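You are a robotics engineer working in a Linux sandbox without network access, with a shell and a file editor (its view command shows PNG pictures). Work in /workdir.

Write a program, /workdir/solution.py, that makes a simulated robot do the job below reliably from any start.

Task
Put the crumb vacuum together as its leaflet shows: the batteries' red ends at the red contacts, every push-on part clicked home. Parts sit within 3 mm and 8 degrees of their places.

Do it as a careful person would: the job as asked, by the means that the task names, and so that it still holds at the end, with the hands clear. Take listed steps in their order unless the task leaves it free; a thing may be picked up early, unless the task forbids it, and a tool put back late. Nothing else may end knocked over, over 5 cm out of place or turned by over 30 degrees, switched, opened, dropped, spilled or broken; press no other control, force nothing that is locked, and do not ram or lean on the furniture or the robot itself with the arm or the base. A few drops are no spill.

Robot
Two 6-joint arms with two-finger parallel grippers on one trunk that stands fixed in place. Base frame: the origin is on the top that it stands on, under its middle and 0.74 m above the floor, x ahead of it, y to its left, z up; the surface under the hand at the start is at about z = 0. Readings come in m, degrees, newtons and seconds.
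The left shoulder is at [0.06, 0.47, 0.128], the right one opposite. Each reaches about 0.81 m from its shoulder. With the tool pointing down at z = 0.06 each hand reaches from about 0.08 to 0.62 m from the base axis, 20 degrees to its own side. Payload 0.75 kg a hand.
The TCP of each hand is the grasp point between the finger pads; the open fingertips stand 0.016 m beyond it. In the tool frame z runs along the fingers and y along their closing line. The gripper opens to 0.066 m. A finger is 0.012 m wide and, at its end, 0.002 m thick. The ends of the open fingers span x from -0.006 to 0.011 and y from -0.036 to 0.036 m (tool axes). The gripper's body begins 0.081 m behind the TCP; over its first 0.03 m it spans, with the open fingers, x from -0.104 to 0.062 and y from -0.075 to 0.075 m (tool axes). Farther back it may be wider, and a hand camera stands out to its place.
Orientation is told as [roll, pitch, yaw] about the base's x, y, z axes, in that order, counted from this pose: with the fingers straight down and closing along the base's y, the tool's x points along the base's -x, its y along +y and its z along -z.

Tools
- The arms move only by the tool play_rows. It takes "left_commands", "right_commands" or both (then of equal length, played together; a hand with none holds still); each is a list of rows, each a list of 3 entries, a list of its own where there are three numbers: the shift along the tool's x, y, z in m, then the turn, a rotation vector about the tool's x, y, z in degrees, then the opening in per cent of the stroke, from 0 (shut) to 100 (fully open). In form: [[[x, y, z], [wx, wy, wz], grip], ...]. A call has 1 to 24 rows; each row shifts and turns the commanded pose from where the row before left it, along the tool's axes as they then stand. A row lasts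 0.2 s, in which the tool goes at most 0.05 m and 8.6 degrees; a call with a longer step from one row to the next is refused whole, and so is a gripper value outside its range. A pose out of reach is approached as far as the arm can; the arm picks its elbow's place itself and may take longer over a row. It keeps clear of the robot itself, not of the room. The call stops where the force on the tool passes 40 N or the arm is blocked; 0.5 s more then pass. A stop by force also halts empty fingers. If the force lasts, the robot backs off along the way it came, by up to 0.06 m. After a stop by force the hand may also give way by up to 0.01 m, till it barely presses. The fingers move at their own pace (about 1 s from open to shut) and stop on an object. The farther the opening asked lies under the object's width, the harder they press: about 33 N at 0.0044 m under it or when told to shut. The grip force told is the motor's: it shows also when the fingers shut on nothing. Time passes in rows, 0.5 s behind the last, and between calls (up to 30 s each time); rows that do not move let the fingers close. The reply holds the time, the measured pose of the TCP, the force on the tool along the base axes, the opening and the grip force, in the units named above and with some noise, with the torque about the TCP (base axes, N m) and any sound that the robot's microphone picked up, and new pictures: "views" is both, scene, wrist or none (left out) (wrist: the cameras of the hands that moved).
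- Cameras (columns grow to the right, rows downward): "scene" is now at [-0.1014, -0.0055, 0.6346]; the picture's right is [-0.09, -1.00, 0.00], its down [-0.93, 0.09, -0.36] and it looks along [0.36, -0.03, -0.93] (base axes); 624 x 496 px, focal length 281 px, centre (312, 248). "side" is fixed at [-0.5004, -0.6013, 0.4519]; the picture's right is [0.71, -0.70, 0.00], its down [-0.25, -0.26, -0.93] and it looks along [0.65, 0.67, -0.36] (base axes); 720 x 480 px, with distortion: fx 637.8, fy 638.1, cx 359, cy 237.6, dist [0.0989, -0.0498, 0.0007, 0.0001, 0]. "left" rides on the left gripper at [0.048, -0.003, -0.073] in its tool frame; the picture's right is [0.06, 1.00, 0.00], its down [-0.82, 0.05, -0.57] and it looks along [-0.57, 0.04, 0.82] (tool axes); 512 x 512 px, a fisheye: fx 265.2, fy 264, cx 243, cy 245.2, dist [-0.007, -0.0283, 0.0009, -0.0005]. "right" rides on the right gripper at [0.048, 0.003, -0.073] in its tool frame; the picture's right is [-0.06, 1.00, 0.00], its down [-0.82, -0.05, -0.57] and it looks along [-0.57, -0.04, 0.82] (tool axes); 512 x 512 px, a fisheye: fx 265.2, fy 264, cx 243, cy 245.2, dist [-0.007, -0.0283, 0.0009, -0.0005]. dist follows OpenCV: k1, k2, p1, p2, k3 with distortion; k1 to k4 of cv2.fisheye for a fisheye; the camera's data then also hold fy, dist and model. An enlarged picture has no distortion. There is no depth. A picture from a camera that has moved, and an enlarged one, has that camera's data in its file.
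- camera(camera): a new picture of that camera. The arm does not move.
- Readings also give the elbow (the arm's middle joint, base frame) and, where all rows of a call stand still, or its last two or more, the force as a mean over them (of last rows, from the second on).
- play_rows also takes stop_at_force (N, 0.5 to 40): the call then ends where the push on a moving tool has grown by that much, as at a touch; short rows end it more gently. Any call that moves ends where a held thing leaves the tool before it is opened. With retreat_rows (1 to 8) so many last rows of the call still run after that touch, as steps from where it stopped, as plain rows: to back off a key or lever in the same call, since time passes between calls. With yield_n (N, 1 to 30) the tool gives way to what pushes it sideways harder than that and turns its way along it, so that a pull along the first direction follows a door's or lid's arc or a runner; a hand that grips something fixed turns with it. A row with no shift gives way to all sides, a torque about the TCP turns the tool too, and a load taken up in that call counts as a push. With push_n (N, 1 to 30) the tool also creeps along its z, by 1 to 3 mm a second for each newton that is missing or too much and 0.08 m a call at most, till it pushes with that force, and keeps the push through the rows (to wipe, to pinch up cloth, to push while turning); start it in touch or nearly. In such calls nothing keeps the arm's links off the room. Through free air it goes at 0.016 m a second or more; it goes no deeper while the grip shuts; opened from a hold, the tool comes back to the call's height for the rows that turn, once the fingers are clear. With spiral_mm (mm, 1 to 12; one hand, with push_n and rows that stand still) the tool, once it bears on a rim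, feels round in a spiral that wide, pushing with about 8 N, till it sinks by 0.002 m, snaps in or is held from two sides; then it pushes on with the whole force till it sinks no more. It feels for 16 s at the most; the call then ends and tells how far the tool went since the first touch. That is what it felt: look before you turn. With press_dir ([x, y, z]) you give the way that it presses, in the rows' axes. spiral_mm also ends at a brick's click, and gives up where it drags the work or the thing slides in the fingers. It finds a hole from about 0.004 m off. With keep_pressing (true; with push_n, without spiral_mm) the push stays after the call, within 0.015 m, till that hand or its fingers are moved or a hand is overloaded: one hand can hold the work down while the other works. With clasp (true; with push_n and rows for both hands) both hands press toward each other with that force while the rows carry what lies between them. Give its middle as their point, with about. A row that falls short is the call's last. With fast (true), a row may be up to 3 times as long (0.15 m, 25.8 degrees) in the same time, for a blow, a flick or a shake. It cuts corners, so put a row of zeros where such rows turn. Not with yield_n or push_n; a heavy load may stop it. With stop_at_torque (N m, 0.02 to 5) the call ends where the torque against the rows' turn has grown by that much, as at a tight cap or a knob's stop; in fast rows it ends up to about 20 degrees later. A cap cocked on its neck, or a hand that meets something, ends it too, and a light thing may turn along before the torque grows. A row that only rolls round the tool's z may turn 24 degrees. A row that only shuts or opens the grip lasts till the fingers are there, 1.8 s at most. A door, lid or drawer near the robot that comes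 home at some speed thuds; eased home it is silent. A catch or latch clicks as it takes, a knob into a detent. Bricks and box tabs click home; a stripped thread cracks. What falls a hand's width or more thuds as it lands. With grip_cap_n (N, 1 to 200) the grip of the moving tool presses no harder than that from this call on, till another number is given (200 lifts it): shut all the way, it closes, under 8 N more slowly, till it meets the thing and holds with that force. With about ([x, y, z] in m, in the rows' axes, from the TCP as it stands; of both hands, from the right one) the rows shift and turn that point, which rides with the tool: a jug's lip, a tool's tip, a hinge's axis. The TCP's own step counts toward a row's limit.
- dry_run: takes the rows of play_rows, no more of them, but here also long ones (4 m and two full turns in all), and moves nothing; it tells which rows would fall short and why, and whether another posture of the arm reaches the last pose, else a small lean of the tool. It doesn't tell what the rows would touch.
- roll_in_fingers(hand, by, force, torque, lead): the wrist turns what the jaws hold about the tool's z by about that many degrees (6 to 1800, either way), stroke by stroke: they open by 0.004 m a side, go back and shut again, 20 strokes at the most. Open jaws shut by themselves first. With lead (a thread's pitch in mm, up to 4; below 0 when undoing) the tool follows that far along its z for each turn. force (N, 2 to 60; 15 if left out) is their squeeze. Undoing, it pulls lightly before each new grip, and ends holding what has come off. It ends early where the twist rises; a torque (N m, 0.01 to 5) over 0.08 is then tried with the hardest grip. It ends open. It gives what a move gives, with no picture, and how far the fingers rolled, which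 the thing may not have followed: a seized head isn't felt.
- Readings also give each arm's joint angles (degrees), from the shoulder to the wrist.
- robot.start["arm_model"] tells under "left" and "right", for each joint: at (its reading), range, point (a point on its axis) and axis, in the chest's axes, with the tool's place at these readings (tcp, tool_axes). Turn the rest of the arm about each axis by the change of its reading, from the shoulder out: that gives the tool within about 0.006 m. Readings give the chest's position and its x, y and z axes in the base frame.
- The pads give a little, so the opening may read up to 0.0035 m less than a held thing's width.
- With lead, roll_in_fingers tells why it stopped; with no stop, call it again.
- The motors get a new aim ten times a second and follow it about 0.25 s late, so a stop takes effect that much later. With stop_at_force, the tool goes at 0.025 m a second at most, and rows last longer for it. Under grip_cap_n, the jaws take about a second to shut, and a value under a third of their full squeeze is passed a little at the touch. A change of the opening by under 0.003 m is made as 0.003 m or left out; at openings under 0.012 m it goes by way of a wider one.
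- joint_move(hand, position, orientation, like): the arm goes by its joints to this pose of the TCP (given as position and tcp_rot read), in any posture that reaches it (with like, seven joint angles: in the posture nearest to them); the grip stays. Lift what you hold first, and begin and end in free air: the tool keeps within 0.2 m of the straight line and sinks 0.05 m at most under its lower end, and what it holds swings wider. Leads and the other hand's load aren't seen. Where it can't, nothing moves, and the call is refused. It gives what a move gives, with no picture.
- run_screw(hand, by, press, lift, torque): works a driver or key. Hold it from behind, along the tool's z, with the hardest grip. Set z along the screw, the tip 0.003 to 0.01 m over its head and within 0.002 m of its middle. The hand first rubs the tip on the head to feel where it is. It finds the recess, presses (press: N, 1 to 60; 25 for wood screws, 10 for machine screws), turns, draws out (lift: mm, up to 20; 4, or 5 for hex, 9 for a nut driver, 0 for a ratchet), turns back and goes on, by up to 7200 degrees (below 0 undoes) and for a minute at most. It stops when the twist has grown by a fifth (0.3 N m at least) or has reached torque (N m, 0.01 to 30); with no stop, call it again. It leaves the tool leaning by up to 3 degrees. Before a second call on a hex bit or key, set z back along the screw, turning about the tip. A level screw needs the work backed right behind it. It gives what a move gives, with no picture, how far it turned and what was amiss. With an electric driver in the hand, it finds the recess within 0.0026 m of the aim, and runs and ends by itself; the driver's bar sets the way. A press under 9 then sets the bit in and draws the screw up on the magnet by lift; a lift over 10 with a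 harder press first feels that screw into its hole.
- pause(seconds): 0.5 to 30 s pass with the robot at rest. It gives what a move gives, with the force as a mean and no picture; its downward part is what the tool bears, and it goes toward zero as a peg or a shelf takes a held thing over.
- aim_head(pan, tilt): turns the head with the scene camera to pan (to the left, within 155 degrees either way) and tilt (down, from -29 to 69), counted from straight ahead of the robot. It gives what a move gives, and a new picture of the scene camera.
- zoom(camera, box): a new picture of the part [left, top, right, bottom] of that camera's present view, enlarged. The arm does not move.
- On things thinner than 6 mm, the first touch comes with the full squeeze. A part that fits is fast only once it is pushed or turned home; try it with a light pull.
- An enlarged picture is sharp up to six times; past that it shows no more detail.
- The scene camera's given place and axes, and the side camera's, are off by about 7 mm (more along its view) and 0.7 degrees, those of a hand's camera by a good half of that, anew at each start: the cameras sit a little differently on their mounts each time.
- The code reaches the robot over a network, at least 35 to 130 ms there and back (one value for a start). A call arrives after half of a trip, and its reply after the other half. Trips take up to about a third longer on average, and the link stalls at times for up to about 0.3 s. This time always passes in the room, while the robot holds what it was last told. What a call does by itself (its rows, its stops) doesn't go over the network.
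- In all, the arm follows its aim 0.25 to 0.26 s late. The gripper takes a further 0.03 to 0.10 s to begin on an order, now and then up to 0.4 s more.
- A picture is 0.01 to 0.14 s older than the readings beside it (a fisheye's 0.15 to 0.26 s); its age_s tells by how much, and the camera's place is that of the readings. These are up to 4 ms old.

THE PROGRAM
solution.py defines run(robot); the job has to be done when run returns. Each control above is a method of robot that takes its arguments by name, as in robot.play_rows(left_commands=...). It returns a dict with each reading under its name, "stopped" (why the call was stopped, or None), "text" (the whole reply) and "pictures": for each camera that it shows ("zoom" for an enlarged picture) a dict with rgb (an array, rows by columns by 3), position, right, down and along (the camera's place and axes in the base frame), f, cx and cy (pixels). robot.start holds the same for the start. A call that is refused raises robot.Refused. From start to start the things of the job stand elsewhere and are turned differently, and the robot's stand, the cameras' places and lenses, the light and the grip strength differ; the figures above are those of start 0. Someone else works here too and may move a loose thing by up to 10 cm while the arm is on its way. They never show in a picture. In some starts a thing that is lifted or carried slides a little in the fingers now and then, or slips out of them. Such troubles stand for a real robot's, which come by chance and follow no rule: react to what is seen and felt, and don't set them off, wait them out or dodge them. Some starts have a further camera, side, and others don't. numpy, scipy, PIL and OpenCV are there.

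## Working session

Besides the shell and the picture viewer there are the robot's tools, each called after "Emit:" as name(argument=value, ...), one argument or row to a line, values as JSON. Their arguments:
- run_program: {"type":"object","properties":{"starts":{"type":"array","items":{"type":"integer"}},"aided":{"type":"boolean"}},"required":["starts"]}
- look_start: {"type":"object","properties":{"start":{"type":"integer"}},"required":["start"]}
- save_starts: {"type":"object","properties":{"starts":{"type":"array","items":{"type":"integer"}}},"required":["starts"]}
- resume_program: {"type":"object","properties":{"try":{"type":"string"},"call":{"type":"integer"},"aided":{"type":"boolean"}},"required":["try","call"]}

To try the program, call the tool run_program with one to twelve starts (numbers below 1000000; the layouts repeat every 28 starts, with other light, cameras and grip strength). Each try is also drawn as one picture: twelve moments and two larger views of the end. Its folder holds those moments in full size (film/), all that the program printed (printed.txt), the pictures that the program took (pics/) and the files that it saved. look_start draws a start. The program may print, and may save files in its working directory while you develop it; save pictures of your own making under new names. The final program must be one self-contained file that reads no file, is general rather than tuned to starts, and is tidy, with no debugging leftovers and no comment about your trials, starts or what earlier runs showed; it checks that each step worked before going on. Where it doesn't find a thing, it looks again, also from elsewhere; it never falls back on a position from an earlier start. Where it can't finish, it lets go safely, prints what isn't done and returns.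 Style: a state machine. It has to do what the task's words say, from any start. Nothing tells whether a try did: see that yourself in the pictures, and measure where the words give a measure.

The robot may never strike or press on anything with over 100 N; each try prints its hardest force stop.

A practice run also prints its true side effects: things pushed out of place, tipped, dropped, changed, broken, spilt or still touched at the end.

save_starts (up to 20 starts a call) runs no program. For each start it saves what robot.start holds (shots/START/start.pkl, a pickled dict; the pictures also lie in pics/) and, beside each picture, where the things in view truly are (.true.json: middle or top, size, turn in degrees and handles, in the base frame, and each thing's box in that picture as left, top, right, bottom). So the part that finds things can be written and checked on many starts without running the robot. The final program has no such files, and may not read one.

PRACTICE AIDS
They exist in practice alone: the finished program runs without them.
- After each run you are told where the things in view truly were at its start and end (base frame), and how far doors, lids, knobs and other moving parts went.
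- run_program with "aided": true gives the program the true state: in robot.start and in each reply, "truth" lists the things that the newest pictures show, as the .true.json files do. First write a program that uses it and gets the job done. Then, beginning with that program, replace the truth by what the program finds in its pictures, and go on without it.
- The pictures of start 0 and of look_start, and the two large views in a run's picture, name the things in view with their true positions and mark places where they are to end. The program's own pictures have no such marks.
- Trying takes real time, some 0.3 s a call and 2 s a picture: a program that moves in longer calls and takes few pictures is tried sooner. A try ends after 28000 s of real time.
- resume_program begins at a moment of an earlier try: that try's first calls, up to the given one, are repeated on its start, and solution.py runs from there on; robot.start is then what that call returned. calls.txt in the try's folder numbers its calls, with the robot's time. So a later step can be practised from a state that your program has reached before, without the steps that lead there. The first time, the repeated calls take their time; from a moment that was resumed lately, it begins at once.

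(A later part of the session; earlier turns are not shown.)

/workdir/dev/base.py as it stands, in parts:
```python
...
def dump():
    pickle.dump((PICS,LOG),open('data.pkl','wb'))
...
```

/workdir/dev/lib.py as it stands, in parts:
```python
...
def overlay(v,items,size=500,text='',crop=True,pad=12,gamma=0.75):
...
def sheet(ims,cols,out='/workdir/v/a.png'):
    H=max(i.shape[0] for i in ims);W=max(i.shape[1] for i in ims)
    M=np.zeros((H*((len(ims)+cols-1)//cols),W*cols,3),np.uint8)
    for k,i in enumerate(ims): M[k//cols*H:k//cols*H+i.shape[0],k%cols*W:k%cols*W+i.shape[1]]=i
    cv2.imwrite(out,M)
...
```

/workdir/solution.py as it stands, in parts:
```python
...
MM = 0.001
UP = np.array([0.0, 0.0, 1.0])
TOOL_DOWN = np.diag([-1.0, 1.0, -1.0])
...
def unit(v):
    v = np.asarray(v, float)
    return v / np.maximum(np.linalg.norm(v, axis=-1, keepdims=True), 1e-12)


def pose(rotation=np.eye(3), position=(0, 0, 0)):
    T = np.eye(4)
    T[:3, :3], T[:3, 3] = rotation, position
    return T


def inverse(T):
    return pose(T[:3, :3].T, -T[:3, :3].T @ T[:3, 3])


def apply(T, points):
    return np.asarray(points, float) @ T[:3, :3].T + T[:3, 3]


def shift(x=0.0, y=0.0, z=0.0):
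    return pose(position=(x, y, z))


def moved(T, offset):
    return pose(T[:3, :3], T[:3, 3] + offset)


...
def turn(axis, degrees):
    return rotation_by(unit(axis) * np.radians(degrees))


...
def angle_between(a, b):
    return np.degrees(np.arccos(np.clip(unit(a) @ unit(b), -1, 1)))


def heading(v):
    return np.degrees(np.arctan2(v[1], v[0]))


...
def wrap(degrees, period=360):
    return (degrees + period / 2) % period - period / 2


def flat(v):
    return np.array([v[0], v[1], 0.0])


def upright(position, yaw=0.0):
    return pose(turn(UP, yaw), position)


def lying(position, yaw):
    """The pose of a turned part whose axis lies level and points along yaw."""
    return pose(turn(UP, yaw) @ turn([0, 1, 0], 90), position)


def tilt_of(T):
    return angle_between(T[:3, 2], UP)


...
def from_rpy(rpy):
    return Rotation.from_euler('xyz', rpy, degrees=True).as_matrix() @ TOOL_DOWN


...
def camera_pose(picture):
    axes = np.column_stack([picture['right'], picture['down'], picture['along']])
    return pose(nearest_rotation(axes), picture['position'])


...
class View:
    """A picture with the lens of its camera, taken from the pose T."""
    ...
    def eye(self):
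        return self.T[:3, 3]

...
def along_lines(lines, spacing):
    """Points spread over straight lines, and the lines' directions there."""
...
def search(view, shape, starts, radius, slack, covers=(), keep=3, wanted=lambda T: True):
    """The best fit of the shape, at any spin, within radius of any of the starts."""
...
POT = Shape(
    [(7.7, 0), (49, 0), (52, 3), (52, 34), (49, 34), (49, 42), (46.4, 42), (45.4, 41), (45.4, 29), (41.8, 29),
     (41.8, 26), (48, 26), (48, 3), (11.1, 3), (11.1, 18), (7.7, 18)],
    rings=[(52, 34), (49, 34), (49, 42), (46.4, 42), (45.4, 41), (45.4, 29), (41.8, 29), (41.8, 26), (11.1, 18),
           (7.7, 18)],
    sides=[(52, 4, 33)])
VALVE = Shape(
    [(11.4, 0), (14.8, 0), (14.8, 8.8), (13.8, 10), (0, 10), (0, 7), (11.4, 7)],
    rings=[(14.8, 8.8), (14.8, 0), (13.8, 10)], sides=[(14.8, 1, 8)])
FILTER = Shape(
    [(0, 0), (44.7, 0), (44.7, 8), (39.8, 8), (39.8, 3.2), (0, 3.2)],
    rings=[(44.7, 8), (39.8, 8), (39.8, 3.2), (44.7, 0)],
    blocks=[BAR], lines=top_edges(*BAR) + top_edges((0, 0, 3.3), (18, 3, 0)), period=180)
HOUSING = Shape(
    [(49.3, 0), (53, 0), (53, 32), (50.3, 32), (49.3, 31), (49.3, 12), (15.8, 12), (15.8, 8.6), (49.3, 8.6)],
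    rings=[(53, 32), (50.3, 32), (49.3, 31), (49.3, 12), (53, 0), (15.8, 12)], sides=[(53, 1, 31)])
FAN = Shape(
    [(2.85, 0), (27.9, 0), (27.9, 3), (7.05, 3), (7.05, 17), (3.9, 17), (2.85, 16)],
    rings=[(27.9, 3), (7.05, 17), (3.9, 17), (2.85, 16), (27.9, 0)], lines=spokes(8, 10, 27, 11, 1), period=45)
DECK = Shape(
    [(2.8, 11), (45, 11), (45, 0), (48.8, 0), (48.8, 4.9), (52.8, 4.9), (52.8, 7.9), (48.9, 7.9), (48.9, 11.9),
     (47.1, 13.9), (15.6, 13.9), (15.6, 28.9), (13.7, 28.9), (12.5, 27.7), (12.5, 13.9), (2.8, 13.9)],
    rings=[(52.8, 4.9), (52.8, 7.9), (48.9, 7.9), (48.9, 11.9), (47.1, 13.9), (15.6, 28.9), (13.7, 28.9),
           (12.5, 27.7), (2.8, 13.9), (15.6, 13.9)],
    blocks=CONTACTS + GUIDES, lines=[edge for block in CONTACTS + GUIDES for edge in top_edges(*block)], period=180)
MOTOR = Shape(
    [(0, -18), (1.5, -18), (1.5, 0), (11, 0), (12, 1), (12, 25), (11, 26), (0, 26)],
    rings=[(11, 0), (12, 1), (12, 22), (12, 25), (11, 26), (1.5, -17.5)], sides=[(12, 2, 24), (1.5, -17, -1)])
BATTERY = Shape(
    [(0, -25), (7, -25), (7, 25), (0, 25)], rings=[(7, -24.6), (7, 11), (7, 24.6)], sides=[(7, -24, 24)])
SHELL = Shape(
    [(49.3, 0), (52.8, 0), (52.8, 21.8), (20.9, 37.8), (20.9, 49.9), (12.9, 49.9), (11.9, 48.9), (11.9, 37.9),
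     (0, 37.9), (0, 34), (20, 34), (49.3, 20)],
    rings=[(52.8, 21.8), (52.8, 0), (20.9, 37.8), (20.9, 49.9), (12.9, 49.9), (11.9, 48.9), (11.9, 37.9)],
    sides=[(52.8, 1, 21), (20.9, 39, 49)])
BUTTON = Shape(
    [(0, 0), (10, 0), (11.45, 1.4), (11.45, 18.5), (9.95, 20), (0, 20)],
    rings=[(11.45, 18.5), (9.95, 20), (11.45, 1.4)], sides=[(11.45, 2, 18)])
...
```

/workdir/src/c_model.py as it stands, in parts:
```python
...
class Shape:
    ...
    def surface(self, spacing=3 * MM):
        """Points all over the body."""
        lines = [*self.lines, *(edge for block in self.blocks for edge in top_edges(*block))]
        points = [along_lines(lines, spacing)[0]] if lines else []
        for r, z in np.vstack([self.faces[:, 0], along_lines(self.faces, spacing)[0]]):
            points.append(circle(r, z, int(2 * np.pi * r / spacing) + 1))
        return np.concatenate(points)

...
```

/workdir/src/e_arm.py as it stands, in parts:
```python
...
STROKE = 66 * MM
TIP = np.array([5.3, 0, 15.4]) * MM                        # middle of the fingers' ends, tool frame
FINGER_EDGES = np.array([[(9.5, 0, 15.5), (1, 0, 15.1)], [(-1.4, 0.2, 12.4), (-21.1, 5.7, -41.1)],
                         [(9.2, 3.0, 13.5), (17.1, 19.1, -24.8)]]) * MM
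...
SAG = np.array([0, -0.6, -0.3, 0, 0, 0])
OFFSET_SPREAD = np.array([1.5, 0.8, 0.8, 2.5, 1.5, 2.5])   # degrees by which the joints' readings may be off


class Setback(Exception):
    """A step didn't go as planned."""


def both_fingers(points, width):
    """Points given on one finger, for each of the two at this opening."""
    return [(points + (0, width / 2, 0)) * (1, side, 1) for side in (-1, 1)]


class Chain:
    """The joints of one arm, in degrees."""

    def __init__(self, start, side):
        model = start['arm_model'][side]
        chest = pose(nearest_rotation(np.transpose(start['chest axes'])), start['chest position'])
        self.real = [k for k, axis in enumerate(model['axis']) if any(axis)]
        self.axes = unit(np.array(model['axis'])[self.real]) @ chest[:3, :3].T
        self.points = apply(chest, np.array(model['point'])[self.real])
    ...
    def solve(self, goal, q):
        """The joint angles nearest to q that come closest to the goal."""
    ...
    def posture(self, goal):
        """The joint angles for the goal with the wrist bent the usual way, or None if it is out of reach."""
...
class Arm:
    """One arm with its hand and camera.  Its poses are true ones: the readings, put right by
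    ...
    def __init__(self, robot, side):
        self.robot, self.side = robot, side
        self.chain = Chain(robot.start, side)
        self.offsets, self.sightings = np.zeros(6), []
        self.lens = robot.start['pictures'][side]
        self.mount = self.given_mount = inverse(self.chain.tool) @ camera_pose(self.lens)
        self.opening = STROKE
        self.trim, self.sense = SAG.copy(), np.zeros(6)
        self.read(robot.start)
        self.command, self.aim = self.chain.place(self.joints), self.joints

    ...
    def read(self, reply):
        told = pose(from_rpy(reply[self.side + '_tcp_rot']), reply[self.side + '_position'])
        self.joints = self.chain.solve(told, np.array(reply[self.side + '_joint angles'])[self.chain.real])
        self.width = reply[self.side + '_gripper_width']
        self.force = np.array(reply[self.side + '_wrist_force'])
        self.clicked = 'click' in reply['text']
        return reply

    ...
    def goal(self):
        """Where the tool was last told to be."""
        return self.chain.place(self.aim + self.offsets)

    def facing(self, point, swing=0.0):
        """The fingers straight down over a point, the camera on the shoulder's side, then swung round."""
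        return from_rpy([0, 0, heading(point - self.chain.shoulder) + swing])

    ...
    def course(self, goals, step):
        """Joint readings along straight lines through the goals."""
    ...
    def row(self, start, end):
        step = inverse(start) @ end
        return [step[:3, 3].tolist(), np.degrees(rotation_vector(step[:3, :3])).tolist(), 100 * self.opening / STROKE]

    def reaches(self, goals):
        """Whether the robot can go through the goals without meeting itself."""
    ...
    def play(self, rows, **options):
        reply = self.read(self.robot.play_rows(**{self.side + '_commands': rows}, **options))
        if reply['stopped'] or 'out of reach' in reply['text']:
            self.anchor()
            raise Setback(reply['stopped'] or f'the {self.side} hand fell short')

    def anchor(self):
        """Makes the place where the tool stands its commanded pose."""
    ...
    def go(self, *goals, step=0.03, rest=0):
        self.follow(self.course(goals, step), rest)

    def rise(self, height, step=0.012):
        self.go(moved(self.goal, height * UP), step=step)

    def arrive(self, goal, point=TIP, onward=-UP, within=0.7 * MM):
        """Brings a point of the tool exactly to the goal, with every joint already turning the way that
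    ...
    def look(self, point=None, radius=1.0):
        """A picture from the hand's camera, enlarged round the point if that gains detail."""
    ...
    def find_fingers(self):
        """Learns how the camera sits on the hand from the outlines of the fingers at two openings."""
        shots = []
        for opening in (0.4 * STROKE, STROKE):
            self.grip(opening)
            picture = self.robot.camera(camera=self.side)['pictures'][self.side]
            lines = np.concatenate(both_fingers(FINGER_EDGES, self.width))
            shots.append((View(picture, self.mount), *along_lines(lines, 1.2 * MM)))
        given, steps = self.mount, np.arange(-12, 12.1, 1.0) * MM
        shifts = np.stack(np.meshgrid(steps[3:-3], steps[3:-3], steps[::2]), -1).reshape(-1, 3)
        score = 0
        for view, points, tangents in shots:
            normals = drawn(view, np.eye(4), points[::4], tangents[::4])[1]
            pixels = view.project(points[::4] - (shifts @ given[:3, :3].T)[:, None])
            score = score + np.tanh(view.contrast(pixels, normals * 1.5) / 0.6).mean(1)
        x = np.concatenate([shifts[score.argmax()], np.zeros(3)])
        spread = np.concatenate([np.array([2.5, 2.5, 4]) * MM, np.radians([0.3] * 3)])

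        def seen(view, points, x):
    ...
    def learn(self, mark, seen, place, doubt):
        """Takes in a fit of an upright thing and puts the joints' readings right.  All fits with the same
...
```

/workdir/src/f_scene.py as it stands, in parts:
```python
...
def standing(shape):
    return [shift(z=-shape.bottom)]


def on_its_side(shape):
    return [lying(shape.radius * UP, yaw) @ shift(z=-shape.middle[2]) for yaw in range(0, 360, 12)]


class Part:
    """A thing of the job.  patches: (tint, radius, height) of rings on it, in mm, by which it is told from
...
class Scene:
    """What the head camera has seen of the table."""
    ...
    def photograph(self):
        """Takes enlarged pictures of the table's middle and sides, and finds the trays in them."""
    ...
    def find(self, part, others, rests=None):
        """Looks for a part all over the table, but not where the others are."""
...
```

```bash
cd /workdir; python3 - <<'E'
p='src/e_arm.py'; s=open(p).read()
s=s.replace('''        self.mount = self.given_mount = inverse(self.chain.tool) @ camera_pose(self.lens)
''','''        self.mount = self.given_mount = None
''')
s=s.replace('''            self.grip(opening)
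            picture = self.robot.camera(camera=self.side)['pictures'][self.side]
            lines = np.concatenate(both_fingers(FINGER_EDGES, self.width))
            shots.append((View(picture, self.mount), *along_lines(lines, 1.2 * MM)))
        given, steps = self.mount, np.arange(-12, 12.1, 1.0) * MM
''','''            self.grip(opening)
            picture = self.play([self.row(self.command, self.command)], views='wrist')['pictures'][self.side]
            given = self.given_mount = inverse(self.chain.place(self.joints)) @ camera_pose(picture)
            lines = np.concatenate(both_fingers(FINGER_EDGES, self.width))
            shots.append((View(picture, given), *along_lines(lines, 1.2 * MM)))
        steps = np.arange(-12, 12.1, 1.0) * MM
''')
s=s.replace('''            raise Setback(reply['stopped'] or f'the {self.side} hand fell short')
''','''            raise Setback(reply['stopped'] or f'the {self.side} hand fell short')
        return reply
''')
s=s.replace('''        self.clicked = 'click' in reply['text']
''','''        self.clicked = self.clicked or 'click' in reply['text']
        dev_read(self, reply)  #DEV
''')
s=s.replace('''        self.opening = STROKE
        self.trim''','''        self.opening, self.clicked = STROKE, False
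        self.trim''')
s=s.replace('''class Setback(Exception):''','''# How far the hand stands out, in mm, at some distances behind the fingers' ends: toward the camera,
# away from it, and sideways from each finger's inner face.
HAND_BACK, HAND_FRONT, HAND_REAR, HAND_SIDE = np.array(
    [(0, 11, 0.5, 2), (50, 21, 19, 24), (53, 31, 20, 34), (86, 31, 29, 34), (87, 62, 104, 75)]).T * MM


class Setback(Exception):''').replace("]).T * MM\n\n\nclass Setback","]).T * MM\n\n\nclass Setback").replace("may be off\n\n\n# How far","may be off\n# How far")
s=s.replace('''class Chain:''','''def clearance(tool, opening, points, spread=0.0):
    """How far the hand keeps off the points, each of which may lie up to spread to one side."""
    x, y, z = apply(inverse(tool), points).T
    front, rear, side = (np.interp(TIP[2] - z, HAND_BACK, out) for out in (HAND_FRONT, HAND_REAR, HAND_SIDE))
    beside = np.max([x - front, -x - rear, np.abs(y) - np.minimum(side + opening / 2, HAND_SIDE[-1])], 0)
    return float(np.min(np.maximum(beside - spread, z - TIP[2]), initial=1.0))


class Chain:''')
open(p,'w').write(s)
E
cat > src/g_steps.py <<'E'
# ---------------------------------------------------------------- the leaflet's steps

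def from_above(height, yaws=range(0, 360, 15)):
    """Grips on a standing part with the fingers' ends at a height in mm: poses of the tool in the part's frame."""
    return [upright(height * MM * UP, yaw) @ pose(TOOL_DOWN) @ shift(*-TIP) for yaw in yaws]


def across(along, depth, yaw, lean=0):
    """A grip across a lying part, the fingers' ends so many mm along its axis and under it.  At yaw 0 the
    camera is toward the part's bottom; a lean takes the wrist away from the camera's side."""
    turned = pose(from_rpy([0, 0, yaw]) @ turn([0, 1, 0], lean), np.array([along, 0, -depth]) * MM)
    return inverse(lying((0, 0, 0), 0)) @ turned @ shift(*-TIP)


class Step:
    """One part put on its base.  Lengths are given in mm.

    seat: the part's pose in the base's frame; entry: how far over the seat it can first touch;
    grips: ways to hold it; width: its thickness there; press: where the fingertips push it home, as
    (point in its frame, opening), or None if it only lies in place."""

    def __init__(self, part, side, base, seat, entry, grips, width, press):
        self.part, self.side, self.base, self.seat, self.grips = part, side, base, seat, grips
        self.entry, self.width = entry * MM, width * MM
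        self.press = press and (np.array(press[0]) * MM, press[1] * MM)


def leaflet():
    """The dust pot, and the steps that build the vacuum on it."""
    pot = Part('dust pot', POT, [], standing(POT))
    valve = Part('inlet valve', VALVE, [(ORANGE, 8, 10)], standing(VALVE))
    mesh = Part('mesh filter', FILTER, [(BLUE, 42.3, 8)], standing(FILTER))
    housing = Part('fan housing', HOUSING, [(WHITE, 36, 12)], standing(HOUSING))
    fan = Part('fan wheel', FAN, [(RED, 17, 5)], standing(FAN))
    deck = Part('battery deck', DECK, [(GREY, 42, 14)], standing(DECK))
    motor = Part('motor', MOTOR, [(DARK, 8, 12)], on_its_side(MOTOR) + standing(MOTOR))
    shell = Part('top shell', SHELL, [(TEAL, 36, 30)], standing(SHELL))
    button = Part('push button', BUTTON, [(WHITE, 4, 20)], standing(BUTTON))
    batteries = [
        Step(Part(name, BATTERY, [(RED, 2, 18), (DARK, 2, -8)], on_its_side(BATTERY)), 'right', deck,
             lying((sign * 28 * MM, 0, 20.9 * MM), sign * 90), 12,
             [across(13, 3.5, 0), across(-13, 3.5, 180)], 14, ((-7, 0, 0), 0))
        for name, sign in (('first battery', 1), ('second battery', -1))]
    return pot, [
        Step(valve, 'left', pot, shift(z=11 * MM), 7, from_above(3), 29.6, ((0, 0, 10), 20)),
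        Step(mesh, 'left', pot, shift(z=29 * MM), 13, from_above(5, (0, 180)), 6, ((0, 0, 12), 0)),
        Step(housing, 'left', pot, shift(z=34 * MM), 8, from_above(13.3), 5, ((0, 0, 20.5), 0)),
        Step(fan, 'left', housing, shift(z=12 * MM), 8.5, from_above(11.5), 14.1, ((0, 0, 17), 8)),
        Step(deck, 'right', housing, shift(z=27 * MM), 5, from_above(17, (0, 180)), 31.2, ((0, 0, 28.9), 26)),
        Step(motor, 'right', deck, shift(z=14 * MM), 18, [across(18, 4, 0, 30)], 24, ((0, 0, 26), 0)),
        *batteries,
        Step(shell, 'right', deck, shift(z=8 * MM), 6, from_above(40), 41.8, ((0, 0, 49.9), 31)),
        Step(button, 'right', shell, shift(z=38 * MM), 12, from_above(13), 22.9, ((0, 0, 20), 0))]


E
cat > src/h_job.py <<'E'
# ---------------------------------------------------------------- the job

PARKED = {side: pose(TOOL_DOWN, (0.27, y, 0.25)) for side, y in (('left', 0.42), ('right', -0.42))}
FINGER_ROOM = 5 * MM        # between each open finger and the part
GOOD_FIT = 0.42


def at_height(T, z):
    return moved(T, (z - T[2, 3]) * UP)


class Job:
    """The state machine: each state is a method that returns the next one."""

    def __init__(self, robot):
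        self.robot, self.scene = robot, Scene(robot)
        self.arms = {side: Arm(robot, side) for side in PARKED}
        self.pot, self.todo = leaflet()
        self.placed = {self.pot: np.eye(4)}     # the parts in place, and their poses in the pot's frame
        self.stack = {}                         # for each hand, the pot's pose as it measured it
        self.drift = {side: np.zeros(3) for side in PARKED}     # from the head's places to each hand's
        self.surveys = 0
        self.found = self.held = self.goal = None

    @property
    def step(self):
        return self.todo[0]

    @property
    def arm(self):
        return self.arms[self.step.side]

    def run(self):
        state = self.prepare
        dev_job(self)  #DEV
        while state:
            dev_state(self, state)  #DEV
            state = state()

    # ---- room to move

    def obstacles(self, arm, but=None):
        """Points on all that stands on the table, as this hand would measure them."""
        loose = [step.part for step in self.todo if step.part is not but and step.part.T is not None]
        points = [apply(part.T, part.surface) for part in loose]
        points += [apply(T, TRAYS[side].surface()) for side, T in self.scene.trays.items()]
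        stack = self.stack.get(arm.side, moved(self.pot.T, self.drift[arm.side]))
        built = [apply(stack @ T, part.surface) for part, T in self.placed.items()]
        return np.concatenate([p + self.drift[arm.side] for p in points] + built)

    def lifted(self, arm, tool, points, margin=10 * MM, spread=20 * MM):
        """The lowest pose, from this one straight up, at which the hand and its load clear the points."""
        points = points[np.hypot(*(points - tool[:3, 3])[:, :2].T) < 0.25]
        if self.held is not None:
            load = apply(tool @ self.held, self.step.part.surface)
            middle = load.mean(0)
            under = np.hypot(*(points - middle)[:, :2].T) < np.hypot(*(load - middle)[:, :2].T).max() + spread
            tool = moved(tool, max(points[under, 2].max(initial=TRAY_FLOOR) + margin - load[:, 2].min(), 0) * UP)
        while clearance(tool, arm.opening, points, spread) < margin:
            tool = moved(tool, 4 * MM * UP)
        return tool

    def travel(self, arm, goal):
        """Goes to the goal over all that is in the way, as low as is safe."""
        points = self.obstacles(arm, None if self.held is None else self.step.part)
        line = [arm.goal] + [arm.chain.place(q + arm.offsets) for q in arm.course([goal], 0.04)]
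        needed = [self.lifted(arm, T, points)[2, 3] for T in line]
        for least in (0, 0.12, 0.18):
            heights = [max(least, *needed[max(k - 1, 0):k + 2]) for k in range(len(line))]
            path = [at_height(T, z) for T, z in zip(line, heights)] + [goal]
            if arm.reaches(path):
                arm.go(path[0], step=0.015)
                return arm.go(*path[1:], step=0.045, rest=1)
        raise Setback(f'the {arm.side} hand has no way to its goal')

    def park(self, arm):
        if np.abs(arm.goal - PARKED[arm.side]).max() > 0.02:
            self.travel(arm, PARKED[arm.side])

    # ---- measuring with a hand's camera

    def built(self, arm, but=None):
        """The parts in place, as things that may hide another."""
        return [(part.shape, self.stack[arm.side] @ T) for part, T in self.placed.items() if part is not but]

    def measure(self, arm, part, guess, radius, covers=(), depths=(0,), turns=(0,), slack=(10, 10, 3, 3, 0)):
        """Fits the part within radius of the guess in a new picture; its height may be off by any of the
        depths (mm) and its heading by any of the turns."""
        view = arm.look(part.middle(guess), part.shape.size + radius)
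        middle = part.middle(guess)
        starts = [upright(middle + depth * MM * UP, angle) @ shift(*-middle) @ guess
                  for depth in depths for angle in turns]
        found = search(view, part.shape, starts, radius, slack, covers)
        dev_fit(arm, part, view, guess, found, covers)  #DEV
        if found.support < GOOD_FIT:
            raise Setback(f'the {part.name} is not where it was expected')
        return found

    def measure_load(self, arm, radius=4 * MM, depths=(-3, 0, 3)):
        found = self.measure(arm, self.step.part, arm.tool @ self.held, radius, depths=depths, slack=(3, 3, 3, 4, 0))
        self.held = inverse(arm.tool) @ found.T

    def measure_base(self, arm, base, radius, depths=(0,)):
        """Measures a part in place, and with it where the whole stack stands."""
        covers = self.built(arm, base)
        if self.held is not None:
            covers.append((self.step.part.shape, arm.tool @ self.held))
        guess = self.stack[arm.side] @ self.placed[base]
        T = self.measure(arm, base, guess, radius, covers, depths, slack=(10, 10, 1.5, 0.7, 0)).T
        if base.shape is DECK:
            turned = wrap(heading(T[:, 0]) - heading(guess[:, 0]), 180) + heading(guess[:, 0])
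        else:
            turned = heading(guess[:, 0])
        self.stack[arm.side] = upright(T[:3, 3], turned) @ inverse(self.placed[base])

    # ---- planning

    def placements(self, held):
        """The tool's poses that put the part, so held, on its seat: the easiest first."""
        arm, step = self.arm, self.step
        seat = self.stack[arm.side] @ self.placed[step.base] @ step.seat
        if tilt_of(seat) > 45:
            down = inverse(held)[:3, 2]
            rolls = [np.degrees(np.arctan2(-down[1], down[0]))]
        else:
            rolls = range(0, 360, 10)
        options = []
        for roll in rolls:
            tool = seat @ upright((0, 0, 0), roll) @ inverse(held)
            q = arm.chain.posture(moved(tool, 0.03 * UP))
            if q is not None:
                leaning = angle_between(tool[:3, 2], -UP) > 45
                options.append((abs(q[4] - 45) + 0.3 * abs(q[5]) if leaning else abs(q[5]), tool))
        return [tool for _, tool in sorted(options, key=lambda option: option[0])]

    def grasps(self, T, grips):
        """The tool's poses that grip the part at T clear of all else: the best first."""
        arm, step = self.arm, self.step
        points, options = self.obstacles(arm, step.part), []
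        for grip in grips:
            tool = T @ grip
            q = arm.chain.posture(tool)
            room = clearance(tool, step.width + 2 * FINGER_ROOM, points)
            if q is not None and room > -2 * MM:
                options.append((abs(q[5]) / 30 - min(room / MM, 5) * 3, tool))
        return [tool for _, tool in sorted(options, key=lambda option: option[0])]

    # ---- the states

    def prepare(self):
        for arm in self.arms.values():
            arm.go(at_height(arm.goal, 0.25), PARKED[arm.side], step=0.045)
            arm.anchor()
            arm.find_fingers()
        return self.survey

    def survey(self):
        """The head finds the pot and the loose parts."""
        if self.surveys:
            for arm in self.arms.values():
                self.park(arm)
        self.surveys += 1
        self.scene.photograph()
        seen = []
        for part in sorted([self.pot] + [step.part for step in self.todo], key=lambda p: (not p.patches, -p.shape.size)):
            if self.scene.find(part, seen):
                seen.append(part)
        dev_survey(self)  #DEV
        return self.calibrate

    def calibrate(self):
        """The hand looks at the pot from several sides, to learn by how much its readings are off."""
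        arm = self.arm
        if arm.side in self.stack:
            return self.locate
        for other in self.arms.values():
            if other is not arm:
                self.park(other)
        base = max(self.placed, key=lambda p: (p.shape.radius > 0.05, self.placed[p][2, 3]))
        guess, depths, radius = self.pot.T @ self.placed[base], range(-15, 16, 5), 0.035
        arm.grip(STROKE)
        for swing, lean in ((0, 0), (-55, 0), (50, 0), (0, -20)):
            R = arm.facing(guess[:3, 3], swing) @ turn([0, 1, 0], lean)
            self.travel(arm, pose(R, apply(guess, base.shape.top * UP) - R @ (0.015, 0, 0.06)))
            found = self.measure(arm, base, guess, radius, depths=depths, slack=(10, 10, 10, 4, 0))
            place = (self.pot.T @ self.placed[base])[:3, 3]
            guess = upright(arm.learn((base, self.surveys), found, place, (8, 8, 0.3))[:3, 3])
            depths, radius = (-4, 0, 4), 0.012
        self.stack[arm.side] = guess @ inverse(self.placed[base])
        self.drift[arm.side] = flat(guess[:3, 3] - place)
        return self.locate

    def locate(self):
        """The hand measures the next part from above."""
        arm, step, part = self.arm, self.step, self.step.part
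        guess = moved(part.T, self.drift[arm.side])
        arm.grip(STROKE)
        tool = self.grasps(guess, step.grips)[0]
        over = pose(arm.facing(part.middle(guess), wrap(heading(-tool[:3, 0]) - heading(tool[:3, 3] - arm.chain.shoulder))))
        over = moved(over, flat(part.middle(guess)) + (0.055 + apply(guess, part.surface)[:, 2].max()) * UP)
        self.travel(arm, self.lifted(arm, over, self.obstacles(arm)))
        turns = (-8, 0, 8) if tilt_of(guess) > 45 else (0,)
        self.found = self.measure(arm, part, guess, 0.022, depths=(-4, 0, 4), turns=turns).T
        self.drift[arm.side] = flat(part.middle(self.found) - part.middle())
        return self.pick

    def pick(self):
        arm, step, part = self.arm, self.step, self.step.part
        grip = next(inverse(self.found) @ tool for tool in self.grasps(self.found, step.grips)
                    if self.placements(inverse(tool) @ self.found) and arm.reaches([moved(tool, 0.04 * UP), tool]))
        tool = self.found @ grip
        over = (apply(self.found, part.surface)[:, 2].max() - apply(tool, TIP)[2] + 8 * MM) * UP
        arm.go(moved(tool, over + 10 * MM * UP), step=0.02)
        arm.arrive(moved(tool, over), within=1.5 * MM)
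        self.found = self.measure(arm, part, self.found, 4 * MM).T
        tool = self.level(self.found, tool @ inverse(grip)) @ grip
        arm.opening = step.width + 2 * FINGER_ROOM
        arm.arrive(moved(tool, over / 2))
        arm.go(tool, step=4 * MM, rest=1)
        note('  at grip', (arm.tool - tool)[:3, 3] / MM, arm.force)  #DEV
        arm.grip(0)
        note('  width', arm.width / MM, (arm.tool - tool)[:3, 3] / MM)  #DEV
        if abs(arm.width - step.width + 1.5 * MM) > 3 * MM:
            raise Setback(f'the fingers missed the {part.name}')
        self.held = inverse(arm.tool) @ self.level(self.found, tool @ inverse(grip))
        self.held[1, 3] = 0
        arm.rise(0.02, step=5 * MM)
        self.measure_load(arm)
        return self.carry

    def level(self, T, like):
        """The measured pose of a resting part, set level and spun as the other pose is."""
        if tilt_of(T) > 45:
            middle = self.step.part.shape.middle
            return lying(apply(T, middle), heading(T[:, 2])) @ shift(*-middle)
        yaw, period = heading(like[:, 0]), self.step.part.shape.period
        return upright(T[:3, 3], yaw + (wrap(heading(T[:, 0]) - yaw, period) if period == 180 else 0))

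    def carry(self):
        """Takes the part to its base and measures the two against each other."""
        arm, step = self.arm, self.step
        aside = 20 * MM * (step.part.shape.radius > 0.04)
        tool = self.placements(self.held)[0]
        over = moved(tool, step.entry * UP - aside * unit(flat(tool[:3, 0])))
        self.travel(arm, self.lifted(arm, over, self.obstacles(arm, step.part), 6 * MM, 8 * MM))
        self.measure_load(arm)
        self.measure_base(arm, step.base, 0.01, (-3, 0, 3))
        return self.insert

    def insert(self):
        arm, step = self.arm, self.step
        tool = self.placements(self.held)[0]
        arm.go(at_height(tool, max(arm.goal[2, 3], tool[2, 3] + step.entry + 5 * MM)), step=0.015)
        arm.arrive(moved(tool, (step.entry + 3 * MM) * UP), self.held[:3, 3], within=0.5 * MM)
        dev_push(self, tool)  #DEV
        self.goal = tool @ self.held
        arm.grip(step.width + 2 * FINGER_ROOM)
        self.held = None
        self.placed[step.part] = inverse(self.stack[arm.side]) @ self.goal
        arm.rise(0.045, step=8 * MM)
        return self.check

    def check(self):
        arm, step = self.arm, self.step
        arm.grip(STROKE)
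        found = self.measure(arm, step.part, self.goal, 6 * MM, self.built(arm, step.part), (0, 4, 8), slack=(5, 5, 5, 5, 0))
        note('  sits', (found.T - self.goal)[:3, 3] / MM, angle_between(found.T[:3, 2], self.goal[:3, 2]))  #DEV
        self.todo.pop(0)
        return self.calibrate if self.todo and not dev_stop(self) else None


def run(robot):
    Job(robot).run()
E
cat > dev/hooks.py <<'E'


import pickle, time, traceback
np.set_printoptions(precision=2, suppress=True, linewidth=170)
DEV = dict(log=[], fits=[], truth={}, t=0.0, n=0, surveys=[])
LOG = open('log.txt', 'w')
def note(*a, loud=False):
    line = ' '.join(str(np.round(x, 3)) if isinstance(x, (float, np.floating)) else str(x) for x in a)
    LOG.write(line + '\n'); LOG.flush()
    if loud: print(line)
def dev_read(arm, reply):
    DEV['t'] = reply['time']
    cmd = getattr(arm, 'command', None)
    DEV['log'].append((arm.side, reply['time'], None if cmd is None else arm.chain.solve(cmd, arm.joints), arm.joints, arm.force, reply[arm.side + '_moment'], arm.width, DEV.get('state')))
    extra = [l for l in reply['text'].split('\n') if not any(l.startswith(k) for k in ('time', 'left_', 'right_', 'chest', 'head')) and l.strip()]
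    if extra and reply['time'] > 0 and (reply['stopped'] or any(w in reply['text'] for w in ('click', 'thud', 'sound', 'crack', 'reach'))): note('  TEXT', DEV['t'], ' | '.join(extra)[:300])
class Spy:
    def __init__(s, r): s.r = r
    def __getattr__(s, k):
        f = getattr(s.r, k)
        if not callable(f) or k == 'Refused': return f
        def g(**kw):
            out = f(**kw); DEV['n'] += 1
            if out.get('pictures'): DEV['pic'] = list(out['pictures'].values())[0]
            t = out.get('truth')
            if t: DEV['truth'] = t['things'] if isinstance(t, dict) else t
            return out
        return g
def dev_job(job): DEV['job'] = job
def dev_state(job, state):
    DEV['state'] = state.__name__
    note('== %s %s t=%.0f call=%d cpu=%.0f' % (state.__name__, job.todo[0].part.name if job.todo else '', DEV['t'], DEV['n'], time.process_time()))
def true_of(part, near):
    c = [t for t in DEV['truth'] if part.name.split()[-1] in t['name'] and 'centre' in t]
    return min(c, key=lambda t: np.linalg.norm(np.array(t['centre']) - near)) if c else None
def dev_fit(arm, part, view, guess, found, covers):
    t = true_of(part, part.middle(found.T))
    names = {id(v): k for k, v in globals().items() if isinstance(v, Shape)}
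    DEV['fits'].append(dict(name=part.name, state=DEV['state'], jpg=cv2.imencode('.png', view.rgb)[1], pic={k: v for k, v in DEV['pic'].items() if k != 'rgb'}, T=view.T, hidden=np.packbits(view.hidden), guess=guess, found=found.T, support=found.support, shape=names[id(part.shape)], covers=[(names[id(s)], T) for s, T in covers], tool=arm.tool, truth=t))
    note('  fit#%d' % (len(DEV['fits']) - 1), part.name, 'sup %.2f n %d' % (found.support, found.count), 'at', part.middle(found.T) / MM, 'd', (part.middle(found.T) - part.middle(guess)) / MM, 'tilt %.1f' % tilt_of(found.T), *(('true', np.array(t['centre']) / MM, t['tilt']) if t else ()))
def dev_survey(job):
    DEV['surveys'].append([dict(rgb=v.rgb, f=v.f[0], cx=v.c[0], cy=v.c[1], position=v.eye, right=v.T[:3, 0], down=v.T[:3, 1], along=v.T[:3, 2]) for v in job.scene.views])
    for p in [job.pot] + [s.part for s in job.todo]: note('  head', p.name, None if p.T is None else p.middle() / MM)
def dev_stop(job): return len(job.placed) > STOP
def dev_push(job, tool):
    arm, step = job.arm, job.step; arm.clicked = False; P = job.held[:3, 3]
    def tell(): note('  push cmd %.1f' % ((arm.goal - tool)[2, 3] / MM), 'at', (apply(arm.tool, P) - apply(tool, P)) / MM, 'F', arm.force, 'w %.1f' % (arm.width / MM), 'CLICK' * arm.clicked)
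    tell(); f0 = arm.force[2]
    for z in np.arange(step.entry, -0.03, -0.002):
        arm.go(moved(tool, z * UP), rest=1); tell()
        if arm.force[2] - f0 > 27 or (arm.clicked and arm.force[2] - f0 > 8): break
    arm.go(moved(tool, ((arm.tool - tool)[2, 3] - .001) * UP), step=.004); tell()
_run = run
def run(robot):
    try: _run(Spy(robot))
    except Exception: note(traceback.format_exc()[-900:], loud=True)
    finally:
        job = DEV.pop('job', None); DEV.pop('pic', None)
        DEV['start'] = {k: v for k, v in robot.start.items() if k != 'pictures'}; DEV['lens'] = {k: v for k, v in robot.start['pictures']['scene'].items()}
        pickle.dump(DEV, open('data.pkl', 'wb'))
E
cat > build.sh <<'E'
#!/bin/bash
# build.sh [final | python lines for the dev build]
cd /workdir
if [ "$1" = final ]; then cat src/*.py | grep -v '#DEV$' > solution.py
else { cat src/*.py dev/hooks.py; echo "STOP=99"; printf '%s\n' "$@"; } > solution.py; fi
python3 -m py_compile solution.py && wc -l solution.py
E
chmod +x build.sh; ./build.sh "STOP=5"
```

```text
1314 solution.py
```

Emit:
run_program(
  starts=[1],
  aided=true,
)

```text
start 1: the program ran to its end; ended at 71 s after 48 calls; force stops 0; side effects: cv valve is still touched; picture: runs/012_start1/film.png
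truly, at the start (base frame, m): dust pot middle [0.191, -0.01, 0.021], turned 162.0 degrees; mesh filter middle [0.223, 0.183, 0.01], turned -92.0 degrees; fan wheel middle [0.071, 0.31, 0.013], turned -70.0 degrees; small motor middle [0.077, -0.274, 0.016], turned -128.0 degrees; red-tipped battery middle [0.111, -0.14, 0.011], turned -94.0 degrees; red-tipped battery middle [0.108, -0.19, 0.011], turned -94.0 degrees; inlet valve middle [0.093, 0.185, 0.009], turned -92.0 degrees; fan housing middle [0.246, 0.317, 0.02], turned -106.0 degrees; battery deck middle [0.244, -0.176, 0.019], turned -94.0 degrees; top shell middle [0.236, -0.3, 0.029], turned -94.0 degrees; push button middle [-0.001, -0.24, 0.01], turned 156.0 degrees; crumb vacuum leaflet middle [0.483, 0.022, 0.133], turned -101.0 degrees; green parts tray middle [0.18, -0.234, 0.011], turned -94.0 degrees; green parts tray middle [0.165, 0.248, 0.007], turned -92.0 degrees; yellow cloth middle [0.319, -0.551, 0.019], its own corners [[0.415, -0.625, 0.001], [0.371, -0.531, 0.001], [0.205, -0.461, 0.001], [0.344, -0.548, 0.047]], 27% lying open
truly, at the end (base frame, m): dust pot middle [0.191, -0.01, 0.021], turned 162.0 degrees; mesh filter middle [0.223, 0.183, 0.01], turned -92.0 degrees; fan wheel middle [0.071, 0.31, 0.013], turned -70.0 degrees; small motor middle [0.077, -0.274, 0.016], turned -128.0 degrees; red-tipped battery middle [0.111, -0.14, 0.011], turned -94.0 degrees; red-tipped battery middle [0.108, -0.19, 0.011], turned -94.0 degrees; inlet valve middle [0.092, 0.186, 0.009], turned -93.0 degrees; fan housing middle [0.246, 0.317, 0.02], turned -106.0 degrees; battery deck middle [0.244, -0.176, 0.019], turned -94.0 degrees; top shell middle [0.236, -0.3, 0.029], turned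 -94.0 degrees; push button middle [-0.001, -0.24, 0.01], turned 156.0 degrees; green parts tray middle [0.165, 0.248, 0.007], turned -92.0 degrees; yellow cloth middle [0.319, -0.551, 0.019], its own corners [[0.415, -0.625, 0.001], [0.371, -0.531, 0.001], [0.205, -0.461, 0.001], [0.344, -0.548, 0.047]], 27% lying open; green parts tray middle [0.18, -0.234, 0.011], turned -94.0 degrees; crumb vacuum leaflet middle [0.483, 0.022, 0.133], turned -101.0 degrees; green duster middle [0.298, 0.554, 0.013], its own corners [[0.252, 0.494, 0.006], [0.265, 0.502, 0.013], [0.239, 0.519, 0.007], [0.295, 0.487, 0.013]], 29% lying open
Traceback (most recent call last):
  File "solution.py", line 1307, in run
    try: _run(Spy(robot))
         ~~~~^^^^^^^^^^^^
  File "solution.py", line 1252, in run
    Job(robot).run()
    ~~~~~~~~~~~~~~^^
  File "solution.py", line 1017, in run
    state = state()
  File "solution.py", line 1203, in pick
    raise Setback(f'the fingers missed the {part.name}')
<run_path>.Setback: the fingers missed the inlet valve
```

```bash
cd /workdir; cat runs/012_start1/log.txt | cut -c1-200 | grep -v "  find"; tail -3 runs/012_start1/calls.txt | cut -c1-300
```

```text
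== prepare inlet valve t=0 call=0 cpu=1
== survey inlet valve t=15 call=12 cpu=1
tray left 0.582 [ 0.17  0.24 -0.  ] -2.718
tray right 0.66 [ 0.18 -0.24  0.  ] -4.205
  head dust pot [197.87 -10.35  20.97]
  head inlet valve [ 99.43 187.63   9.01]
  head mesh filter [230.32 184.05   8.36]
  head fan housing [254.4  317.77  20.11]
  head fan wheel [ 78.03 312.78  12.43]
  head battery deck [ 247.7  -177.51   18.69]
  head motor [  79.98 -274.38   16.02]
  head first battery [ 109.9  -190.04   11.  ]
  head second battery [ 113.56 -140.04   11.  ]
  head top shell [ 238.88 -302.06   29.06]
  head push button [   0.83 -239.3    10.  ]
== calibrate inlet valve t=15 call=15 cpu=20
  fit#0 dust pot sup 0.70 n 869 at [195.31  -7.43  19.49] d [-2.56  2.92 -1.48] tilt 0.8 true [191. -10.  21.] 0
  fit#1 dust pot sup 0.80 n 1168 at [195.21 -10.62  21.73] d [-0.23 -1.85  0.75] tilt 0.2 true [191. -10.  21.] 0
  fit#2 dust pot sup 0.84 n 1183 at [194.56  -8.31  21.48] d [-0.61  1.5   0.15] tilt 0.2 true [191. -10.  21.] 0
  fit#3 dust pot sup 0.83 n 1063 at [195.12  -8.54  21.27] d [ 0.4   0.33 -0.06] tilt 0.1 true [191. -10.  21.] 0
== locate inlet valve t=54 call=32 cpu=22
  fit#4 inlet valve sup 0.87 n 344 at [ 96.05 186.32   9.29] d [-1.49 -2.45  0.27] tilt 0.4 true [ 93. 185.   9.] 0
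== pick inlet valve t=58 call=37 cpu=22
  fit#5 inlet valve sup 0.89 n 456 at [ 96.21 186.38  10.01] d [0.16 0.06 0.72] tilt 0.3 true [ 93. 185.   9.] 0
  at grip [ 0.27  0.9  -0.73] [ 0.9 -1.3  2.7]
  width 19.1 [-0.45  1.89 -1.94]
Traceback (most recent call last):
  File "solution.py", line 1307, in run
    try: _run(Spy(robot))
         ~~~~^^^^^^^^^^^^
  File "solution.py", line 1252, in run
    Job(robot).run()
    ~~~~~~~~~~~~~~^^
  File "solution.py", line 1017, in run
    state = state()
  File "solution.py", line 1203, in pick
    raise Setback(f'the fingers missed the {part.name}')
<run_path>.Setback: the fingers missed the inlet valve

46 69.1 s play_rows
47 70.2 s play_rows
48 71.4 s play_rows
```

```bash
cd /workdir; ls runs/012_start1 runs/012_start1/film runs/012_start1/pics
```

```text
runs/012_start1:
calls.txt
data.pkl
film
film.png
log.txt
pics
printed.txt
solution.py

runs/012_start1/film:
00_0s.png
01_5s.png
02_11s.png
03_35s.png
04_40s.png
05_46s.png
06_46s.png
07_51s.png
08_56s.png
09_62s.png
10_69s.png
11_71s.png

runs/012_start1/pics:
000_left.json
000_left.png
000_right.json
000_right.png
000_scene.json
000_scene.png
000_side.json
000_side.png
004_left.json
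004_left.png
007_left.json
007_left.png
012_right.json
012_right.png
014_right.json
014_right.png
015_zoom.json
015_zoom.png
016_zoom.json
016_zoom.png
017_zoom.json
017_zoom.png
024_left.json
024_left.png
028_zoom.json
028_zoom.png
033_zoom.json
033_zoom.png
038_zoom.json
038_zoom.png
044_zoom.json
044_zoom.png
051_zoom.json
051_zoom.png
```

View /workdir/runs/012_start1/film.png

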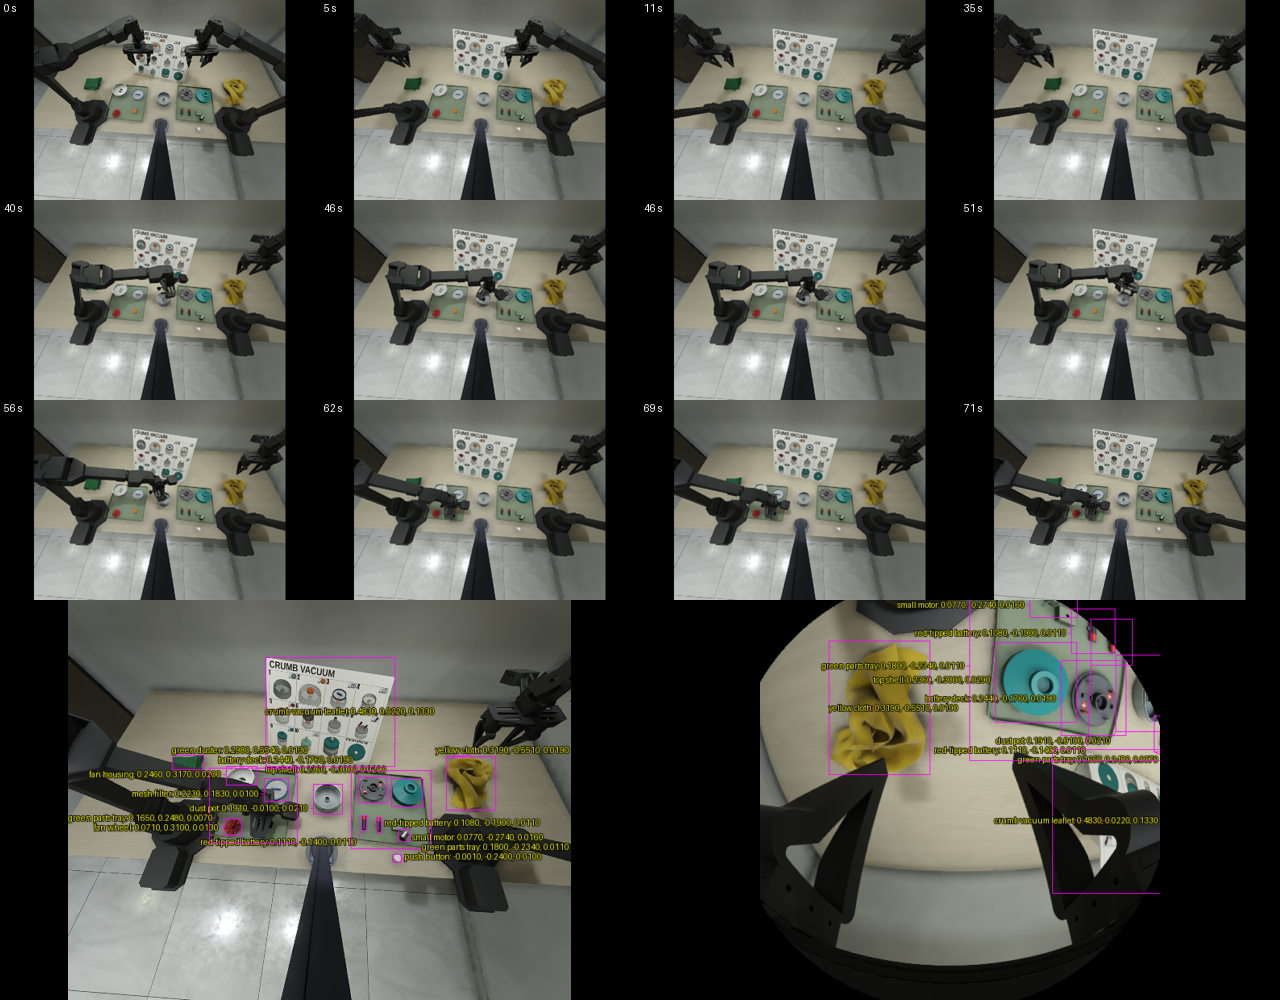

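```bash
cd /workdir; python3 - <<'E'
p='src/g_steps.py'; s=open(p).read()
s=s.replace("def __init__(self, part, side, base, seat, entry, grips, width, press):","def __init__(self, part, side, base, seat, entry, grips, width, press, shut=0):")
s=s.replace("self.entry, self.width = entry * MM, width * MM","self.entry, self.width, self.shut = entry * MM, width * MM, shut * MM")
s=s.replace("29.6, ((0, 0, 10), 20)),","29.6, ((0, 0, 10), 20), shut=26.5),")
s=s.replace("or None if it only lies in place.","or None if it only lies in place; shut: how far the fingers close on it.")
open(p,'w').write(s)
p='src/h_job.py'; s=open(p).read()
s=s.replace("        arm.grip(0)\n        note('  width'","        arm.grip(step.shut)\n        note('  width'")
open(p,'w').write(s)
E
./build.sh "STOP=5"
cat > dev/fits.py <<'E'
# fits.py run cols size idx... (or regex on 'idx name state')
exec(open('/workdir/dev/lib.py').read())
def getfit(d,i):
    f=d['fits'][i]; p=dict(f['pic']); p['rgb']=cv2.imdecode(f['jpg'],1); v=View(p,f['T']); v.hidden=np.unpackbits(f['hidden']).reshape(v.hidden.shape)
    return f,v,globals()[f['shape']],[(globals()[n],T) for n,T in f['covers']]
if __name__=='__main__' and len(sys.argv)>4:
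    d=pickle.load(open(glob.glob('/workdir/runs/%s*/data.pkl'%sys.argv[1])[0],'rb')); ims=[]
    for i,f in enumerate(d['fits']):
        if any((a==str(i)) if a.isdigit() else re.search(a,f['name']+' '+f['state']) for a in sys.argv[4:]):
            f,v,S,cov=getfit(d,i); ims.append(overlay(v,[(S,f['found'],cov)],int(sys.argv[3]),'%d %s %s %.2f'%(i,f['name'],f['state'],f['support']),crop=f['support']>.3,pad=30))
    sheet(ims,int(sys.argv[2]))
E
```

```text
1314 solution.py
```

Emit:
run_program(
  starts=[1],
  aided=true,
)

```text
start 1: the program ran to its end; ended at 74 s after 50 calls; force stops 0; side effects: cv valve is still touched; picture: runs/013_start1/film.png
truly, at the start (base frame, m): dust pot middle [0.191, -0.01, 0.021], turned 162.0 degrees; mesh filter middle [0.223, 0.183, 0.01], turned -92.0 degrees; fan wheel middle [0.071, 0.31, 0.013], turned -70.0 degrees; small motor middle [0.077, -0.274, 0.016], turned -128.0 degrees; red-tipped battery middle [0.111, -0.14, 0.011], turned -94.0 degrees; red-tipped battery middle [0.108, -0.19, 0.011], turned -94.0 degrees; inlet valve middle [0.093, 0.185, 0.009], turned -92.0 degrees; fan housing middle [0.246, 0.317, 0.02], turned -106.0 degrees; battery deck middle [0.244, -0.176, 0.019], turned -94.0 degrees; top shell middle [0.236, -0.3, 0.029], turned -94.0 degrees; push button middle [-0.001, -0.24, 0.01], turned 156.0 degrees; crumb vacuum leaflet middle [0.483, 0.022, 0.133], turned -101.0 degrees; green parts tray middle [0.18, -0.234, 0.011], turned -94.0 degrees; green parts tray middle [0.165, 0.248, 0.007], turned -92.0 degrees; yellow cloth middle [0.319, -0.551, 0.019], its own corners [[0.415, -0.625, 0.001], [0.371, -0.531, 0.001], [0.205, -0.461, 0.001], [0.344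, -0.548, 0.047]], 27% lying open
truly, at the end (base frame, m): dust pot middle [0.191, -0.01, 0.021], turned 162.0 degrees; mesh filter middle [0.223, 0.183, 0.01], turned -92.0 degrees; fan wheel middle [0.071, 0.31, 0.013], turned -70.0 degrees; small motor middle [0.077, -0.274, 0.016], turned -128.0 degrees; red-tipped battery middle [0.111, -0.14, 0.011], turned -94.0 degrees; red-tipped battery middle [0.108, -0.19, 0.011], turned -94.0 degrees; inlet valve middle [0.092, 0.186, 0.009], turned -93.0 degrees; fan housing middle [0.246, 0.317, 0.02], turned -106.0 degrees; battery deck middle [0.244, -0.176, 0.019], turned -94.0 degrees; top shell middle [0.236, -0.3, 0.029], turned -94.0 degrees; push button middle [-0.001, -0.24, 0.01], turned 156.0 degrees; green parts tray middle [0.165, 0.248, 0.007], turned -92.0 degrees; yellow cloth middle [0.319, -0.551, 0.019], its own corners [[0.415, -0.625, 0.001], [0.371, -0.531, 0.001], [0.205, -0.461, 0.001], [0.344, -0.548, 0.047]], 27% lying open; green parts tray middle [0.18, -0.234, 0.011], turned -94.0 degrees; crumb vacuum leaflet middle [0.483, 0.022, 0.133], turned -101.0 degrees; green duster middle [0.298, 0.554, 0.013], its own corners [[0.252, 0.494, 0.006], [0.265, 0.502, 0.013], [0.239, 0.519, 0.007], [0.295, 0.487, 0.013]], 29% lying open
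Traceback (most recent call last):
  File "solution.py", line 1307, in run
    try: _run(Spy(robot))
         ~~~~^^^^^^^^^^^^
  File "solution.py", line 1252, in run
    Job(robot).run()
    ~~~~~~~~~~~~~~^^
  File "solution.py", line 1017, in run
    state = state()
  File "solution.py", line 1200, in pick
    arm.grip(step.shut)
    ~~~~~~~~^^^^^^^^^^^
  File "solution.py", line 732, in grip
    self.follow([], rest=2)
    ~~~~~~~~~~~^^^^^^^^^^^^
  File "solution.py", line 689, in follow
    self.play(rows[k:k + 24])
    ~~~~~~~~~^^^^^^^^^^^^^^^^
  File "solution.py", line 695, in play
    raise Setback(reply['stopped'] or f'the {self.side} hand fell short')
<run_path>.Setback: stopped in row 2 (left hand): the held thing left the tool; the commanded pose is now the measured one
```

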